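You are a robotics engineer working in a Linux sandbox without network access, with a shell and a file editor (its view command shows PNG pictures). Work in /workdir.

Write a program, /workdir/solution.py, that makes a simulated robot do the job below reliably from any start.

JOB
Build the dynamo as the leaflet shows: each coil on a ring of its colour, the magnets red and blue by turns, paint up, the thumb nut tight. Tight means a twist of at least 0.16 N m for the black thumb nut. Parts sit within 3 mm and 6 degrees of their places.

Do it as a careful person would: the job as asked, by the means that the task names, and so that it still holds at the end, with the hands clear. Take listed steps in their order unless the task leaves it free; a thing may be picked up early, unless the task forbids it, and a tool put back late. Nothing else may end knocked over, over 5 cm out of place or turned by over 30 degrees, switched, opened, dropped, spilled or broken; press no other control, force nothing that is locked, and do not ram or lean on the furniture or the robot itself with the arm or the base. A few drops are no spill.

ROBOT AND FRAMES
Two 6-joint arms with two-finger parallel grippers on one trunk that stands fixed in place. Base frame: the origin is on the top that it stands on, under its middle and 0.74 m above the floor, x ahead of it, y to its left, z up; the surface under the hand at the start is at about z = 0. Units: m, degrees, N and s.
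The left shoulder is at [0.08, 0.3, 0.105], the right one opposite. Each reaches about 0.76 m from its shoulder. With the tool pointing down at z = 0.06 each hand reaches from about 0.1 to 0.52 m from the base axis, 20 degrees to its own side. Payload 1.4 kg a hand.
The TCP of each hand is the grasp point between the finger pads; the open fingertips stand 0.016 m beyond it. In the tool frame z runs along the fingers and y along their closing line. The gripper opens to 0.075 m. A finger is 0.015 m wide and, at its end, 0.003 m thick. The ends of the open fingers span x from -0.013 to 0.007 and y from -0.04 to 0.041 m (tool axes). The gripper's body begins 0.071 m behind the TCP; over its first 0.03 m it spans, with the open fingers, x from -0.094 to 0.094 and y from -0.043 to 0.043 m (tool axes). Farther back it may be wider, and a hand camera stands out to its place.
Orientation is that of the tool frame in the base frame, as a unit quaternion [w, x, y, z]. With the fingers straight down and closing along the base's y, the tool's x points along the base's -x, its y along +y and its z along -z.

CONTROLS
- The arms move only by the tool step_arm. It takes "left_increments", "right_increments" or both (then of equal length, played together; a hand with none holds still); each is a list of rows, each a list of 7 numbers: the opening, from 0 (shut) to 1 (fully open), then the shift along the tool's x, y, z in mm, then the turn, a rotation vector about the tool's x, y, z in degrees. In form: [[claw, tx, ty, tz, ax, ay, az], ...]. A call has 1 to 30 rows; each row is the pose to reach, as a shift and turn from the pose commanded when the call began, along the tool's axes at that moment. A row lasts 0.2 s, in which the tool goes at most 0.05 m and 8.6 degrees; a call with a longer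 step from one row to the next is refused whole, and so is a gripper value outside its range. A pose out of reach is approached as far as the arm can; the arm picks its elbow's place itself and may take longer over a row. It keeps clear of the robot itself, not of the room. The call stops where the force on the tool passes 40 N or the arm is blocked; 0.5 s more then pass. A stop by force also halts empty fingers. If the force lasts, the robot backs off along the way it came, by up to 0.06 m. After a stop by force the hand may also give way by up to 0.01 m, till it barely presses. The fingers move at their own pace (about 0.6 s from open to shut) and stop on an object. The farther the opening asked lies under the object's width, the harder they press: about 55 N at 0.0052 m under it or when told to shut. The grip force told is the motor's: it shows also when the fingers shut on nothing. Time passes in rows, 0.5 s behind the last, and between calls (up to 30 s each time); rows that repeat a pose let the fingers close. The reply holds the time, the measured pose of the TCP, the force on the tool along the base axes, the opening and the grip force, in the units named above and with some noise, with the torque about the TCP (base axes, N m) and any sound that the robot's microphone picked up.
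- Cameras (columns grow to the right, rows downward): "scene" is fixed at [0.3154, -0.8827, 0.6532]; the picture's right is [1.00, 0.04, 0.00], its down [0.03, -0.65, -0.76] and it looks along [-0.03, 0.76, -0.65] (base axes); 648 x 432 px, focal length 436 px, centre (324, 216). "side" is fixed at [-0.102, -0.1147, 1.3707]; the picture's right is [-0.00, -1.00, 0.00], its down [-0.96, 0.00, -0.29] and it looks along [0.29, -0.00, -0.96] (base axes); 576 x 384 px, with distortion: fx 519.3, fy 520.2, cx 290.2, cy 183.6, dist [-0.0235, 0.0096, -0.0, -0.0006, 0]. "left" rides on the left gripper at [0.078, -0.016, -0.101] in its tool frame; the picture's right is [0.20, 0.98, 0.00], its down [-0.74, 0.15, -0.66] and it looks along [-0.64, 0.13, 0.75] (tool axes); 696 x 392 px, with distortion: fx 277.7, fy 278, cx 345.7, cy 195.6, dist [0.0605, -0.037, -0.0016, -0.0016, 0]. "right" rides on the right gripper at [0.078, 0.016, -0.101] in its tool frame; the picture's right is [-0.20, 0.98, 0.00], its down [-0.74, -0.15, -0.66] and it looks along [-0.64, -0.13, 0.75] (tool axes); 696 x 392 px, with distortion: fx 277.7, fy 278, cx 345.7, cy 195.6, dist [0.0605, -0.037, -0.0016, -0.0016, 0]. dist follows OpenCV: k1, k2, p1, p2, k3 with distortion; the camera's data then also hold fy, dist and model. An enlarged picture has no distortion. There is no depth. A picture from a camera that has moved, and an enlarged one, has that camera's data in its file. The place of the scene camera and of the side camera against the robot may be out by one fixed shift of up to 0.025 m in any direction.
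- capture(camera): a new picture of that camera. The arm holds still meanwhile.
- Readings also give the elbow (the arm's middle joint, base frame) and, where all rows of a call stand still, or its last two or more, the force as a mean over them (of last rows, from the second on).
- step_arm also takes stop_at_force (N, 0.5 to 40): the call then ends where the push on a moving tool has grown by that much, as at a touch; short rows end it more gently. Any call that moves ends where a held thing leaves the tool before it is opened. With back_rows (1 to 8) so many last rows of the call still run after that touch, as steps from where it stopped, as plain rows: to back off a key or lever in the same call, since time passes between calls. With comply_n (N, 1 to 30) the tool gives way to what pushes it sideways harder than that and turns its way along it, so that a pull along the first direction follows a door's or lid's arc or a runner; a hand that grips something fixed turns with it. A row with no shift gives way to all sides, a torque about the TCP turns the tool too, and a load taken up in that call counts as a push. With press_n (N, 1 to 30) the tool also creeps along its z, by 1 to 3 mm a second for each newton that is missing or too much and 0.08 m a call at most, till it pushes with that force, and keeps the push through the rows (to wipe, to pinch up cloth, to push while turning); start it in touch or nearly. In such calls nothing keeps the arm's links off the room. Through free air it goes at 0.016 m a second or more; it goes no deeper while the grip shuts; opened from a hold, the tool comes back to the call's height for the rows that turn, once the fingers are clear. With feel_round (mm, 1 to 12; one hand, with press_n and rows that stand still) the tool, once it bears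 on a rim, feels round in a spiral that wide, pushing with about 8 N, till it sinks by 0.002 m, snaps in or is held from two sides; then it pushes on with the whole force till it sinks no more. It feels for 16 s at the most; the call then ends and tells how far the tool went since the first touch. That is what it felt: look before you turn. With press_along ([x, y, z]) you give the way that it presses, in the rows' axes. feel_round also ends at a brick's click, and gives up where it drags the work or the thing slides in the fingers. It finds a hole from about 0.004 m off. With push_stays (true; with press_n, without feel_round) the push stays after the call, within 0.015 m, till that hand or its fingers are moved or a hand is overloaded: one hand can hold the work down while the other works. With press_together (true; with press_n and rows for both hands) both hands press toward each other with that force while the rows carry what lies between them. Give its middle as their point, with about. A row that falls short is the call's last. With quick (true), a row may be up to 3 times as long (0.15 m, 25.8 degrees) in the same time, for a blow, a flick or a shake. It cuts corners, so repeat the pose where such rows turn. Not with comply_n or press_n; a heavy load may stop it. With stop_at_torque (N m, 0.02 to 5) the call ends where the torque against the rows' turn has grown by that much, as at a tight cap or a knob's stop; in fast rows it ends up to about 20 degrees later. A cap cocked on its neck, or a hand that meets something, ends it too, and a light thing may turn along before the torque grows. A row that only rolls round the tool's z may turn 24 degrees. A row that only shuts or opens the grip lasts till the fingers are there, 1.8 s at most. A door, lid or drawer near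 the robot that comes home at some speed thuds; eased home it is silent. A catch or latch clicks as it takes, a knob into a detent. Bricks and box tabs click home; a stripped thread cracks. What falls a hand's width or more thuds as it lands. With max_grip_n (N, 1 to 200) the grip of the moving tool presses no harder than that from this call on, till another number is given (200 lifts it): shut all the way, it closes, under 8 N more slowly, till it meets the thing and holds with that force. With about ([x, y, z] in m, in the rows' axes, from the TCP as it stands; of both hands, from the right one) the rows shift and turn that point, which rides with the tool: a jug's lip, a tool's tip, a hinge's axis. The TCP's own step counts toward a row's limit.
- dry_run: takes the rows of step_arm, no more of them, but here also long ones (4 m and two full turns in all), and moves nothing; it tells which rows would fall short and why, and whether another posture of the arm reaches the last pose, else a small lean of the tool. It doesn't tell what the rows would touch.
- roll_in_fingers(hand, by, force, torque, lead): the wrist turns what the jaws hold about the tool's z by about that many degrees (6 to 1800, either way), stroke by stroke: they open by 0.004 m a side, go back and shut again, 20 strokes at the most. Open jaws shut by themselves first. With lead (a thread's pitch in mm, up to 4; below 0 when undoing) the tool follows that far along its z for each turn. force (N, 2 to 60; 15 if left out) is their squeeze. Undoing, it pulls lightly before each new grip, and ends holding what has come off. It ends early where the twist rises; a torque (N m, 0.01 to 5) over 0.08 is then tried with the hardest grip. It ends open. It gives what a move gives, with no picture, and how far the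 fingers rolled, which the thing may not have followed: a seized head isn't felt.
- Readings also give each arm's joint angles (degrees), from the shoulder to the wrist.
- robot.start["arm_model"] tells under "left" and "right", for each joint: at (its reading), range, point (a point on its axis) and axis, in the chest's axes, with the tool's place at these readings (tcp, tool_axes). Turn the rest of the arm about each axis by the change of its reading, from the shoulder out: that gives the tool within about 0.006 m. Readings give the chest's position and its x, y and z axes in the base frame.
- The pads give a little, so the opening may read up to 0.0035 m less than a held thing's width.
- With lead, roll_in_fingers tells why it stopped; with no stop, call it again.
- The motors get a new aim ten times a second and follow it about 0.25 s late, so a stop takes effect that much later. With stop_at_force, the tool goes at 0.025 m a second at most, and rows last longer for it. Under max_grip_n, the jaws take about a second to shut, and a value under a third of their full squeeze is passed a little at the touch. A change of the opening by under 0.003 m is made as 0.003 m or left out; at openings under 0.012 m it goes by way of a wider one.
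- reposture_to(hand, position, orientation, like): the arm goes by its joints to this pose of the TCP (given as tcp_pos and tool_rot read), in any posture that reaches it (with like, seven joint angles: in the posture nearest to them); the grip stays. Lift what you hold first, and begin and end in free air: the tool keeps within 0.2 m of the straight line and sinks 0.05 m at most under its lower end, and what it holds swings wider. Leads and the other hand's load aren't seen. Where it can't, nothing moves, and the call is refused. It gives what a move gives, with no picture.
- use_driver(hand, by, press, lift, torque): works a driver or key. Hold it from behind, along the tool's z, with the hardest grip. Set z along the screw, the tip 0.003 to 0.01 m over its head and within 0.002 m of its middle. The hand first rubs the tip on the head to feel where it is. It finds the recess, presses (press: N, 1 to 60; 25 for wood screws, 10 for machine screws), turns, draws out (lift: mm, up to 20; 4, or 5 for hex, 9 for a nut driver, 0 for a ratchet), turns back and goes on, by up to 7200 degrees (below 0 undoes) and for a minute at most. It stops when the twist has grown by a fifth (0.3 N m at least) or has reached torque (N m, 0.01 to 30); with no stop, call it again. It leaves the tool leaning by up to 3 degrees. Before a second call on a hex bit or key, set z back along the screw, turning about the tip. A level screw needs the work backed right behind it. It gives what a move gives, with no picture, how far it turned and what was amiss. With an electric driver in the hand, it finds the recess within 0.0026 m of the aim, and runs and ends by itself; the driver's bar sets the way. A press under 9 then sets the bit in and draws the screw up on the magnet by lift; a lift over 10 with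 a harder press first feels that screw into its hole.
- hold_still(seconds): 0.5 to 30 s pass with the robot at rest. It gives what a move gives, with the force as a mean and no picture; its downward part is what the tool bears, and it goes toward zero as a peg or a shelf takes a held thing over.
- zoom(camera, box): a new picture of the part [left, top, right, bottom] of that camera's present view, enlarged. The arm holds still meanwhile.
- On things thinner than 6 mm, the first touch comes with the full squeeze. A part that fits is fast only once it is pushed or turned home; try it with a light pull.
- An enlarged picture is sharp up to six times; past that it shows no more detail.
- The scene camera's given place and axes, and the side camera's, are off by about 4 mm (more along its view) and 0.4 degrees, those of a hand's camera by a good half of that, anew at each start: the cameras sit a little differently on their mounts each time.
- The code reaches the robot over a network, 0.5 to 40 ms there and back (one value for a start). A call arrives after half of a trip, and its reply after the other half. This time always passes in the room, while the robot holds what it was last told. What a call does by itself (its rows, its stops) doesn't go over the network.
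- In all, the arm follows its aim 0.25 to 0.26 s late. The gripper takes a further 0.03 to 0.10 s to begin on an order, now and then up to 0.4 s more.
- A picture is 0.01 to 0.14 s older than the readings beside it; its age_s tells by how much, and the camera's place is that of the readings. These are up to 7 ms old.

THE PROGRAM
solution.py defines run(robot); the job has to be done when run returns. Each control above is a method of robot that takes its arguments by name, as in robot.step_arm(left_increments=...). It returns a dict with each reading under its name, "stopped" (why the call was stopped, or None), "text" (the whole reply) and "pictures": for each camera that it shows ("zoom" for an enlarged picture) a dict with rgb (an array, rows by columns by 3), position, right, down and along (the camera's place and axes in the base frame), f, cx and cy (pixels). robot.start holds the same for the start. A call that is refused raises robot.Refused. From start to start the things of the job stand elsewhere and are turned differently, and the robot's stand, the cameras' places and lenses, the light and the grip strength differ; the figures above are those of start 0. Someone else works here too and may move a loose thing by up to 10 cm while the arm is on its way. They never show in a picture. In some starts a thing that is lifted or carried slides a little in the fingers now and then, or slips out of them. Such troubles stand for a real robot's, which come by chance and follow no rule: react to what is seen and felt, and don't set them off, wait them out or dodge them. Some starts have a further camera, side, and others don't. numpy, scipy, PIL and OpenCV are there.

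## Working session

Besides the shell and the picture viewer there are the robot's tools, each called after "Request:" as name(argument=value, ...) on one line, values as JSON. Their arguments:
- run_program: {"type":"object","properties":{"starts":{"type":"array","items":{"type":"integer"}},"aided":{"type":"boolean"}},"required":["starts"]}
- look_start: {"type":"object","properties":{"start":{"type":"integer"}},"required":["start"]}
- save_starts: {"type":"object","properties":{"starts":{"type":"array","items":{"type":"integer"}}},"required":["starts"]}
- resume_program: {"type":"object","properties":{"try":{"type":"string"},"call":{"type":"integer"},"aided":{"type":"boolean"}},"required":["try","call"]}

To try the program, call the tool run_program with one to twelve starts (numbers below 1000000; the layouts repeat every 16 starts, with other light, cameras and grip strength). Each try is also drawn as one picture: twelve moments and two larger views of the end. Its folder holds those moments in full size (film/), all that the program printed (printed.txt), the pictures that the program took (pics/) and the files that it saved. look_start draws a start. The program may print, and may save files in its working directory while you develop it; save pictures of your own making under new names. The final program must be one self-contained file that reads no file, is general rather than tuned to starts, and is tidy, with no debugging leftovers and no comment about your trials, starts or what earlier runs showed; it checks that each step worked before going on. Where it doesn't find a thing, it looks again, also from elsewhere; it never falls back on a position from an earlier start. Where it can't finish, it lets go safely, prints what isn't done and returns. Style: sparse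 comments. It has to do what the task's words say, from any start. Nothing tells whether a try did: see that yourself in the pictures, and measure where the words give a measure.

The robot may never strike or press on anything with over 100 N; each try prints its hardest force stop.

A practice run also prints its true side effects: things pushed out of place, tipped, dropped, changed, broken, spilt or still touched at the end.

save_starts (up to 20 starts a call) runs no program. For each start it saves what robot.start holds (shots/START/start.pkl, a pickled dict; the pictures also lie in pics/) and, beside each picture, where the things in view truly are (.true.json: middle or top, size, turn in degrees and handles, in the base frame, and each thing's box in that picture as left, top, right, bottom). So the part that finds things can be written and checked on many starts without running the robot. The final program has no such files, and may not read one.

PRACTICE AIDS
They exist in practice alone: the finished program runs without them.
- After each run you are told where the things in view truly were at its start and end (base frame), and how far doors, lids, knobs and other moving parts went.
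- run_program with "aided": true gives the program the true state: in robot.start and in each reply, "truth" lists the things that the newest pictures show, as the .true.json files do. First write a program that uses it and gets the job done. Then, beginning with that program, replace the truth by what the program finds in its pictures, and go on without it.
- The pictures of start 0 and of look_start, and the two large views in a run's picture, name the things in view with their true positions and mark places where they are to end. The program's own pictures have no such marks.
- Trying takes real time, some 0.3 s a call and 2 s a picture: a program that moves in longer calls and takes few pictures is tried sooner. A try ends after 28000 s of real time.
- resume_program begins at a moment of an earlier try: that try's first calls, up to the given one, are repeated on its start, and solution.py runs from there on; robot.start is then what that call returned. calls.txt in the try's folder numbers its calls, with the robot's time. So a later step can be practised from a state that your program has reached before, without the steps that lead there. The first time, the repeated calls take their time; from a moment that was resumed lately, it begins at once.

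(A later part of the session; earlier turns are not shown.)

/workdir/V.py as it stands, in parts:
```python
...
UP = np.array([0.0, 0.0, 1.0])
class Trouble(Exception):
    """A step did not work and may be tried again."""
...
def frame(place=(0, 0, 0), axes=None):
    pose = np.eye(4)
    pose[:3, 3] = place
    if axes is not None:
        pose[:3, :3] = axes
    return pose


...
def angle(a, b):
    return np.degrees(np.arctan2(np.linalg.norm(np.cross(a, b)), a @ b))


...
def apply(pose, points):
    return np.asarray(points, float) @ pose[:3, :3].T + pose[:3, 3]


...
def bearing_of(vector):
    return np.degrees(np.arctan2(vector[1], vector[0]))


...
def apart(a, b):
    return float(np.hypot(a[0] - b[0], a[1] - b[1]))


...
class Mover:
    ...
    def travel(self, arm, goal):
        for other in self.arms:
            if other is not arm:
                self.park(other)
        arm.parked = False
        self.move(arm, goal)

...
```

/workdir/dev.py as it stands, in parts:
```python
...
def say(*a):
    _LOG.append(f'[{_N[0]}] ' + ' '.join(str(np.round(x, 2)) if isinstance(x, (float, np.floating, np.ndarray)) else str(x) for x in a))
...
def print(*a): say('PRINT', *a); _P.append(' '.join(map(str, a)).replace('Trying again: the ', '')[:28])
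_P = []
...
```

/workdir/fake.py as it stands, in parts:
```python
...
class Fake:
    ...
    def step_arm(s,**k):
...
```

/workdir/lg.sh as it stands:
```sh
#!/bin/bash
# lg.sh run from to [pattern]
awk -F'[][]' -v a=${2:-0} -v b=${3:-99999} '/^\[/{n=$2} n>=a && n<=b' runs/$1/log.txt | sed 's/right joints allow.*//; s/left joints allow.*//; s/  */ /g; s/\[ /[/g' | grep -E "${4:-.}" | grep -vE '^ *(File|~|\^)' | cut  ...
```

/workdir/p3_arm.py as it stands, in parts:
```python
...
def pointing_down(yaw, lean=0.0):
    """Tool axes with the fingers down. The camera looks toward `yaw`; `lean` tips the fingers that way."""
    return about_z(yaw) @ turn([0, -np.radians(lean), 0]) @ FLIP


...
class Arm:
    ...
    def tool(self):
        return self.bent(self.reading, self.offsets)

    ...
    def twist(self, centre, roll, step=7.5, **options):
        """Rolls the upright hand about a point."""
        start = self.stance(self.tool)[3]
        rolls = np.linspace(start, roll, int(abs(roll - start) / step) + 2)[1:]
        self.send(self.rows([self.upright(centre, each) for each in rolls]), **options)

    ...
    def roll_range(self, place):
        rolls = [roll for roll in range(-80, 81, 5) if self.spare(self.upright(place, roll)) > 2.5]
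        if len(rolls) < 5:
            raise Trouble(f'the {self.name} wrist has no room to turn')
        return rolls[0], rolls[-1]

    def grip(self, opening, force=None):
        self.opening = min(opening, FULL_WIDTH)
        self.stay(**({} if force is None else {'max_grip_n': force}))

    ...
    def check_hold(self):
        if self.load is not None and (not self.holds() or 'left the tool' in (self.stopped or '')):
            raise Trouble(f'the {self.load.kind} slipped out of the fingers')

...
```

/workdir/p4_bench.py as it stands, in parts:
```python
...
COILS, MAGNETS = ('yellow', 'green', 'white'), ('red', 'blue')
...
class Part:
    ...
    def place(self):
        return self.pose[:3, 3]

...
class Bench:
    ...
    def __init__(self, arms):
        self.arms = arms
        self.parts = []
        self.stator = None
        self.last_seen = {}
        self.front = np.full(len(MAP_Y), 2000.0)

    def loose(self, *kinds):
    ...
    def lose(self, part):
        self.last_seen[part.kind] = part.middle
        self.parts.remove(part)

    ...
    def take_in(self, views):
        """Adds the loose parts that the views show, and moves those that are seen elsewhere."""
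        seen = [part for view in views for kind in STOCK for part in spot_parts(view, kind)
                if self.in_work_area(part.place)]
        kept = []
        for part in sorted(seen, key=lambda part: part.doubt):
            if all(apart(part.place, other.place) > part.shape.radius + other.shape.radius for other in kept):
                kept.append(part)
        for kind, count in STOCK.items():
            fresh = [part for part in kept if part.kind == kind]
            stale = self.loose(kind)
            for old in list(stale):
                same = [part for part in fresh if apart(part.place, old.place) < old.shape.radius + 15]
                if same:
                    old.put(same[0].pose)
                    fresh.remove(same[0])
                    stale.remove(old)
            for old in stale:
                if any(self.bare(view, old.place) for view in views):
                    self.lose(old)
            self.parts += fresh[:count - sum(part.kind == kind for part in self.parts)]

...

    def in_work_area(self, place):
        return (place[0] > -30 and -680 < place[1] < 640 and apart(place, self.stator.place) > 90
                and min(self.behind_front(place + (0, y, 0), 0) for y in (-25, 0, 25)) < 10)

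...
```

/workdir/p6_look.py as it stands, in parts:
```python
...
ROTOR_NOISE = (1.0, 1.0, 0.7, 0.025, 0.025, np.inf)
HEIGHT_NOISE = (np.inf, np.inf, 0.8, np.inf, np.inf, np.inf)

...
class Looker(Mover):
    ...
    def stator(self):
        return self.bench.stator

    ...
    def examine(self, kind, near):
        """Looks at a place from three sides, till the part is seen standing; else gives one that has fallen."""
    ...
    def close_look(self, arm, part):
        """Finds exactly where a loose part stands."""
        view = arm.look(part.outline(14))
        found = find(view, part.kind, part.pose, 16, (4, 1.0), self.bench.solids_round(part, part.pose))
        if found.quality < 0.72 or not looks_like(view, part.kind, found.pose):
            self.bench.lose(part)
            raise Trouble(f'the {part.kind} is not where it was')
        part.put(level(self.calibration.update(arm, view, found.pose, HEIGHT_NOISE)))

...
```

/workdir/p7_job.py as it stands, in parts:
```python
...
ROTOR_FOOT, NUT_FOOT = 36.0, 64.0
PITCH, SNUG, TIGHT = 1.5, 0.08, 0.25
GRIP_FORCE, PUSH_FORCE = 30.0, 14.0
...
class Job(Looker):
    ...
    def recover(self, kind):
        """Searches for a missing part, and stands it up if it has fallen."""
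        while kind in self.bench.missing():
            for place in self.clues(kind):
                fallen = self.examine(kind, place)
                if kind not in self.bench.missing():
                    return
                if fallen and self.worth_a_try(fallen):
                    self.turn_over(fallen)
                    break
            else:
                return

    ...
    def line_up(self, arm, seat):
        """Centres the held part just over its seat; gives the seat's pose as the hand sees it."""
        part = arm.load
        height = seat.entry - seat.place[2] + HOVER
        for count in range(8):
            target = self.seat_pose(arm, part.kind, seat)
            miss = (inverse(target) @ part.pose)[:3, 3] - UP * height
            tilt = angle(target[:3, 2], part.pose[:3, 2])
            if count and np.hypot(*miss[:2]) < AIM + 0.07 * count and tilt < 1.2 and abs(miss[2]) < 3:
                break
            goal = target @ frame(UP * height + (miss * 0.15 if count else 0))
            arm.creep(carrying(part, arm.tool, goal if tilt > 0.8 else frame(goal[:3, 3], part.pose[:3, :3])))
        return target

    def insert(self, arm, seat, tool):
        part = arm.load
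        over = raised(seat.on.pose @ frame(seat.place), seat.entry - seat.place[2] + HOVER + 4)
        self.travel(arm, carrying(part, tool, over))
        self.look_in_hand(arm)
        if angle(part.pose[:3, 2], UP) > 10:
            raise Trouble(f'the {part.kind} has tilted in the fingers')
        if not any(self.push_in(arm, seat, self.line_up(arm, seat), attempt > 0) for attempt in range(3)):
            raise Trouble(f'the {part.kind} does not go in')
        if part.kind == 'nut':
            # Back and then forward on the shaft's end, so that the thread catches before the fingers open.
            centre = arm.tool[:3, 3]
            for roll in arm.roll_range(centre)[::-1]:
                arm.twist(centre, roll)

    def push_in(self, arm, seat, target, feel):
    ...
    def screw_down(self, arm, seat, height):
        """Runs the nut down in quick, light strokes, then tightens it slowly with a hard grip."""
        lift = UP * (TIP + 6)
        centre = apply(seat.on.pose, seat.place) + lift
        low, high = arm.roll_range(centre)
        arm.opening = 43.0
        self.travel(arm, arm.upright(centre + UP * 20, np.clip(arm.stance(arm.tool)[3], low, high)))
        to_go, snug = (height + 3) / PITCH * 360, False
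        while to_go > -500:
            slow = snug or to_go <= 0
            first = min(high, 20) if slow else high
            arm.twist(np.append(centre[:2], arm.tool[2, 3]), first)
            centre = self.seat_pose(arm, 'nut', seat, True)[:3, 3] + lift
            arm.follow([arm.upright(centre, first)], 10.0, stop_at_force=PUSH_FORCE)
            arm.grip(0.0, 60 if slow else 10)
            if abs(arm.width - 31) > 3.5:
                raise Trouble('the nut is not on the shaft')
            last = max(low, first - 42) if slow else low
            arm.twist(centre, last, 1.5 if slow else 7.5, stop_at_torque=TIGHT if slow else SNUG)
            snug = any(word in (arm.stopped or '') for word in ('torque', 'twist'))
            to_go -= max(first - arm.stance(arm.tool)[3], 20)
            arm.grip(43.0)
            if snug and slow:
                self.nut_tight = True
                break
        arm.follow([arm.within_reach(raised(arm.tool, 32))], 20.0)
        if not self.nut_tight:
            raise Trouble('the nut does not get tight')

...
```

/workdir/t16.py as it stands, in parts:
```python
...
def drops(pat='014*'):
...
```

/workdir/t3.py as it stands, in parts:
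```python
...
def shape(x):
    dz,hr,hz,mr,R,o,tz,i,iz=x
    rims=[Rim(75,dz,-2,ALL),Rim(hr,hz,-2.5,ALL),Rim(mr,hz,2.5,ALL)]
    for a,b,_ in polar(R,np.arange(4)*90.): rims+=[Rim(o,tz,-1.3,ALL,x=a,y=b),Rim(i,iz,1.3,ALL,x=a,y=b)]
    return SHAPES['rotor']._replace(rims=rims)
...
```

View /workdir/v/a.png

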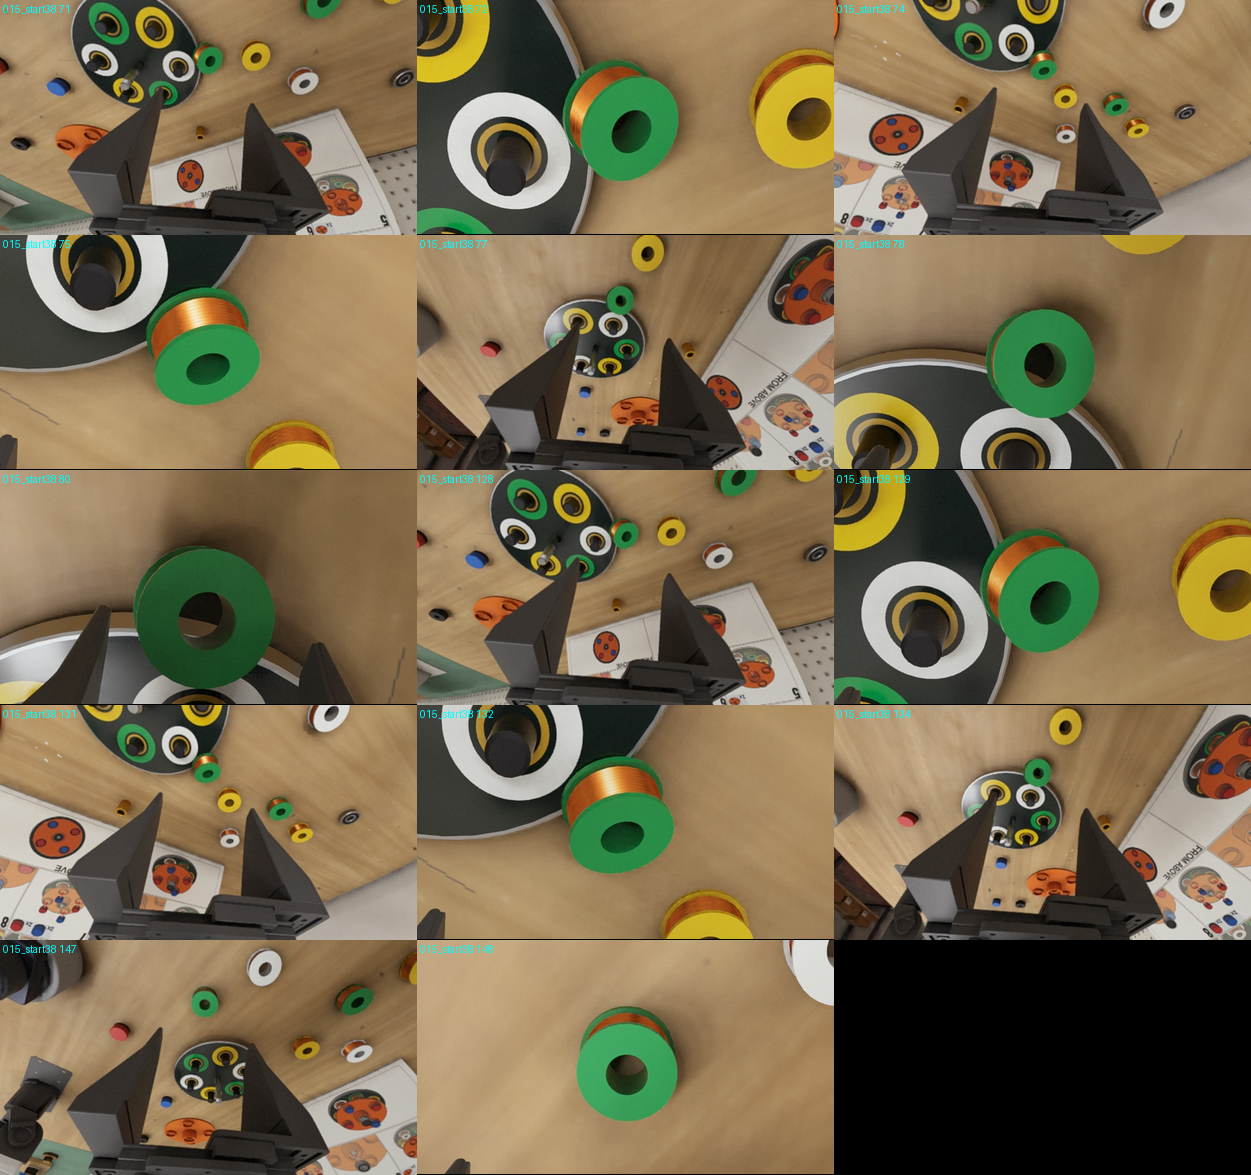

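```bash
cd /workdir && sed -n '568,576p' runs/015_start38/calls.txt | cut -c1-200; W=160 ./lg.sh 015_start38 556 574; cat > solution.py <<'E'
import numpy as np
from scipy.spatial.transform import Rotation
def run(robot):
    def yaw(r):
        w,x,y,z=r['right_tool_rot']; A=Rotation.from_quat([x,y,z,w]).as_matrix(); return np.degrees(np.arctan2(A[1,0],A[0,0]))
    y0=yaw(robot.start); out=[]
    for k in range(27):
        r=robot.step_arm(right_increments=[[0,0,0,0,0,0,3.0]]*3)
        extra=[l for l in r['text'].split('\n') if not l.startswith(('left','right','chest','clock'))]
        out.append(f"{(yaw(r)-y0+180)%360-180:.1f}:{r['right_wrist_torque'][2]:.2f}:{r['right_grip_width']*1000:.1f}{extra or ''}")
    for k in range(27):
        r=robot.step_arm(right_increments=[[0,0,0,0,0,0,-3.0]]*3)
        out.append(f"{(yaw(r)-y0+180)%360-180:.1f}:{r['right_wrist_torque'][2]:.2f}")
    print(' '.join(out))
E
```

```text
568 834.1 s step_arm
569 835.2 s step_arm
570 836.1 s step_arm
571 838.1 s step_arm
572 839.5 s step_arm
573 840.7 s step_arm
574 841.8 s step_arm
575 842.9 s step_arm
576 844.0 s step_arm
[556] step r 1 [0. 0. 0. 0. 0. 0. 0.] {'max_grip_n': 60} -> [300.2 -10.3 87.8] F [1.7 3.6 2.2] w 30.8 T [-0.06 -0.21 0. ] t 821.4 
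[557] step r 28 [0. -0.13 -0.16 -0.72 -0.25 -0.18 41.7 ] {'stop_at_torque': 0.25} -> [300.1 -10.2 87.8] F [-0.6 0.9 0.7] w 30.8 T [-0.06 -0.09 -0.02] t 825.5 st
[558] step r 1 [0.57 0. 0. 0. 0. 0. 0. ] -> [300.3 -9.9 87.9] F [0.3 0.9 -0.2] w 42.7 t 826.4 
[559] step r 4 [0.57 -0.45 0.77 -32. 0. -0. 0. ] -> [300.7 -9.9 119.6] F [-2.6 -3.2 -1.5] w 42.7 t 827.7 
[560] << sight rotor [299. -10.13 35.84] tilt [-0.05 0.31] yaw -6.9 q 0.94 n 481 moved 0.75
[561] << see_in_seat right nut seat(rotor,[0. 0. 28.]) = [0. 0. 1.25] tilt [0. 0.] yaw 0.0 fit([298.52 -10.64 35.56] tilt [-0.18 0.41] yaw -6.8 q 0.94/0.94 n 48
[561] << mount = nut@[299.7 -9.4 64. ]
[562] << sight rotor [299.24 -9.88 35.98] tilt [0.02 0.24] yaw -6.9 q 0.91 n 482 moved 0.41
[563] step r 2 [0.57 0.93 0.89 -0.13 -0. 0.5 8.45] -> [299.6 -10.7 120.1] F [1.3 2.7 1.2] w 42.7 t 829.3 
[564] << sight rotor [299.63 -9.58 36.16] tilt [0.2 0.25] yaw -7.1 q 0.92 n 527 moved 0.12
[565] step r 3 [0.57 0. 0. 0. 0. 0. -2. ] -> [299.3 -10.5 120. ] F [0.1 0.2 -0.7] w 42.7 t 830.7 
[566] step r 3 [0.57 0. 0. 0. 0. 0. -2. ] -> [299.8 -10.4 120.9] F [-1.5 -2.8 -0.5] w 42.7 t 831.8 
[567] step r 3 [0.57 0. 0. 0. 0. 0. -2. ] -> [299. -11.3 120.1] F [0.6 0.2 0.3] w 42.7 t 832.9 
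[568] step r 3 [0.57 0. 0. 0. 0. 0. -2. ] -> [299. -10.8 120.2] F [-0.5 -0.4 -0.7] w 42.7 t 834.1 
[569] step r 3 [0.57 0. 0. 0. 0. 0. -2. ] -> [299.5 -11.9 119.8] F [3.1 3.5 0.6] w 42.7 t 835.2 
[569] CURVE air undo 1.8:-0.02 3.5:0.00 5.8:-0.02 7.8:0.03 9.8:-0.01
[570] step r 2 [0.57 -1.77 0.65 -0.15 0.17 -0.46 9.64] -> [298.8 -9.2 120.4] F [-2.3 -2.9 -2.4] w 42.7 t 836.1 
[571] step r 6 [0.57 0.26 -2.14 31.76 0.04 0.11 1.08] {'stop_at_force': 14.0} -> [300.6 -10.5 89.9] F [1.2 1.4 1.2] w 42.7 t 838.1 
[572] step r 1 [0. 0. 0. 0. 0. 0. 0.] {'max_grip_n': 60} -> [299.8 -10.3 89.2] F [2.8 2.5 2.5] w 30.1 T [-0.05 0.11 0.02] t 839.5 
[573] step r 3 [0. 0. 0. 0. 0. 0. -2.] -> [298.9 -9.2 89. ] F [-2.4 -3.6 -0.5] w 30.1 t 840.7 
[574] step r 3 [0. 0. 0. 0. 0. 0. -2.] -> [298.7 -9. 89. ] F [-1.4 -1.7 1.4] w 30.1 t 841.8 
```

Request:
resume_program(try="015_start38", call=572, aided=true)

```text
start 38: the program ran to its end; ended at 900 s after 54 calls; force stops 0; side effects: dyn nut is still touched; picture: runs/016_start38/film.png
truly, at the start (base frame, m): yellow coil middle [0.362, 0.138, 0.009], turned -156.0 degrees; green coil middle [0.3, 0.117, 0.009], turned -69.0 degrees; white coil middle [0.432, 0.192, 0.009], turned -55.0 degrees; yellow coil middle [0.35, 0.296, 0.009], turned -28.0 degrees; green coil middle [0.332, 0.22, 0.009], turned 175.0 degrees; white coil middle [0.21, 0.163, 0.009], turned 65.0 degrees; brass shaft sleeve middle [0.465, 0.0, 0.012], turned 116.0 degrees; rotor bearing middle [0.497, 0.332, 0.005], turned 99.0 degrees; magnet rotor middle [0.418, -0.241, 0.013], turned -91.0 degrees; rotor bearing middle [0.283, 0.342, 0.005], turned 26.0 degrees; red rotor magnet middle [0.121, -0.041, 0.008], turned -83.0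 degrees; blue rotor magnet middle [0.279, -0.152, 0.008], turned -60.0 degrees; red rotor magnet middle [0.213, -0.206, 0.008], turned 44.0 degrees; blue rotor magnet middle [0.259, -0.358, 0.008], turned 123.0 degrees; black thumb nut middle [0.333, -0.359, 0.008], turned 107.0 degrees; stator plate middle [0.303, -0.01, 0.037], turned -90.0 degrees
truly, at the end (base frame, m): yellow coil middle [0.277, 0.038, 0.021], turned 179.0 degrees; green coil middle [0.358, -0.01, 0.021], turned -158.0 degrees; white coil middle [0.276, -0.057, 0.021], turned -102.0 degrees; yellow coil middle [0.33, -0.057, 0.021], turned -81.0 degrees; green coil middle [0.249, -0.01, 0.021], turned 132.0 degrees; white coil middle [0.331, 0.037, 0.021], turned -25.0 degrees; brass shaft sleeve middle [0.303, -0.01, 0.024], turned -9.0 degrees; rotor bearing middle [0.303, -0.01, 0.059], turned 39.0 degrees; magnet rotor middle [0.303, -0.01, 0.049], turned -52.0 degrees; rotor bearing middle [0.303, -0.01, 0.04], turned -39.0 degrees; red rotor magnet middle [0.357, -0.017, 0.048], turned -117.0 degrees; blue rotor magnet middle [0.31, 0.045, 0.048], turned 8.0 degrees; red rotor magnet middle [0.248, -0.003, 0.048], turned 69.0 degrees; blue rotor magnet middle [0.296, -0.064, 0.048], turned -164.0 degrees; black thumb nut middle [0.303, -0.01, 0.073], turned 124.0 degrees; stator plate middle [0.303, -0.01, 0.037], turned -91.0 degrees
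-1.7:0.19:30.1 -4.5:0.27:30.1 -7.4:0.29:30.1 -10.3:0.33:30.1 -13.4:0.30:30.1 -14.8:0.61:29.9 -16.5:0.82:30.1 -18.5:0.94:30.3 -20.7:1.00:30.4 -24.8:0.89:30.8 -28.6:0.78:30.8 -31.9:0.69:30.8 -35.9:0.54:30.6 -39.1:0.42:30.4 -42.4:0.44:30.1 -44.4:0.61:29.9 -46.3:0.77:29.9 -48.6:0.90:30.1 -51.0:0.95:30.3 -55.2:0.87:30.6 -58.5:0.78:30.8 -62.4:0.63:30.8 -65.9:0.53:30.6 -69.6:0.43:30.4 -72.6:0.40:30.1 -74.5:0.62:29.9 -77.0:0.76:29.9 -76.8:0.26 -75.9:-0.09 -74.1:-0.30 -71.2:-0.30 -68.5:-0.29 -64.7:-0.31 -62.1:-0.24 -58.6:-0.22 -56.0:-0.19 -52.4:-0.11 -49.3:-0.11 -46.5:-0.09 -43.2:-0.06 -40.3:-0.04 -37.2:-0.08 -34.0:-0.08 -31.3:-0.05 -28.1:-0.05 -24.8:-0.05 -22.1:-0.07 -19.1:-0.08 -15.9:-0.03 -13.1:-0.06 -10.0:-0.06 -7.0:-0.04 -3.9:-0.06 -1.1:-0.05
```

```bash
cd /workdir && python3 - <<'E'
def sub(f,*pairs):
    s=open(f).read()
    for a,b in pairs:
        assert s.count(a)==1,(f,a,s.count(a))
        s=s.replace(a,b)
    open(f,'w').write(s)
sub('p7_job.py',("PITCH, SNUG, TIGHT = 1.5, 0.08, 0.25","PITCH, SNUG, TIGHT = 1.5, 0.08, 0.45"),
("""            # Back and then forward on the shaft's end, so that the thread catches before the fingers open.
            centre = arm.tool[:3, 3]
            for roll in arm.roll_range(centre)[::-1]:
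                arm.twist(centre, roll)
""","""            # A first turn, so that the thread holds the nut when the fingers open.
            centre = arm.tool[:3, 3]
            arm.twist(centre, arm.roll_range(centre)[0])
"""),
("""        if angle(part.pose[:3, 2], UP) > 10:
            raise Trouble(f'the {part.kind} has tilted in the fingers')
        if not any""","""        if not any"""),
("""            tilt = angle(target[:3, 2], part.pose[:3, 2])
""","""            tilt = angle(target[:3, 2], part.pose[:3, 2])
            if tilt > 11:
                raise Trouble(f'the {part.kind} has tilted in the fingers')
"""),
("""                fallen = self.examine(kind, place)
                if kind not in""","""                fallen = self.examine(kind, place)
                self.bench.suspect = None
                if kind not in"""))
sub('p3_arm.py',("int(abs(roll - start) / step) + 2)[1:]","int(abs(roll - start) / step) + 2)"))
sub('p6_look.py',("""            self.bench.lose(part)
            raise Trouble(f'the {part.kind} is not where it was')""","""            self.bench.lose(part)
            self.bench.suspect = part
            raise Trouble(f'the {part.kind} is not where it was')"""),
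("last = max(low","last = max(low") if 0 else ("HEIGHT_NOISE = ","HEIGHT_NOISE = "))
sub('p4_bench.py',("""        self.last_seen = {}
""","""        self.last_seen = {}
        self.suspect = None
"""),
("""                if self.in_work_area(part.place)]
        kept = []""","""                if self.in_work_area(part.place, part.shape.radius)]
        if self.suspect is not None:
            # It seemed upright from afar but not from close by, so it may be leaning on something.
            seen = [part for part in seen if part.kind != self.suspect.kind or apart(part.place, self.suspect.place) > 12]
        kept = []"""),
("""    def in_work_area(self, place):
        return (place[0] > -30 and -680 < place[1] < 640 and apart(place, self.stator.place) > 90
""","""    def in_work_area(self, place, radius=8.0):
        taken = [(self.stator.place, 82 + radius), ((0, 0), 55)] + [(arm.base, 70) for arm in self.arms]
        return (place[0] > -30 and -680 < place[1] < 640 and all(apart(place, other) > size for other, size in taken)
"""))
E
cat > x_slip.py <<'E'
# dev: let parts fall during the carry, unknown to the program
_ins0 = Job.insert
_DONE = []
def _ins1(J, arm, seat, tool):
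    part = arm.load
    if not hasattr(J, 'rng'): J.rng = np.random.default_rng(int(J.stator.place[1] * 1e6) % 99991)
    rng = J.rng
    if len(_DONE) < 4 and _DONE.count(part.kind) < 1 and rng.random() < (0.17 if part.kind in COILS else 0.4):
        _DONE.append(part.kind)
        goal = apply(seat.on.pose, seat.place)
        spot = part.place + (goal - part.place) * rng.uniform(0.35, 0.95)
        near = apart(spot, J.stator.place) - part.shape.radius
        spot[2] = 20 + (85 if near < 30 else 65 if near < 110 else 45)
        lean = rng.uniform(0, 25)
        pose = frame(spot, pointing_down(bearing_of(spot - arm.base) + rng.uniform(-40, 40), lean))
        J.travel(arm, pose)
        say('SLIP', part.kind, part.middle, 'lean', lean)
        _P.append(f'*{part.kind}')
        arm.grip(arm.width + 12); arm.grip(0.0)
        arm.check_hold()
    return _ins0(J, arm, seat, tool)
Job.insert = _ins1
E
python3 build.py && OMP_NUM_THREADS=1 python3 fake.py 2 && python3 build.py dev.py x_slip.py x_torque.py
```

```text
2 (17, 'bearing[428. 325.]') 4s sim 407s gre:r0 whi:l0 yel:l0 gre:l0 whi:l0 yel:l0 sle:l0 bea:l0 rot:r0 bea:l0 red:l0 red:r0 blu:r0 blu:r0 nut:r0
```

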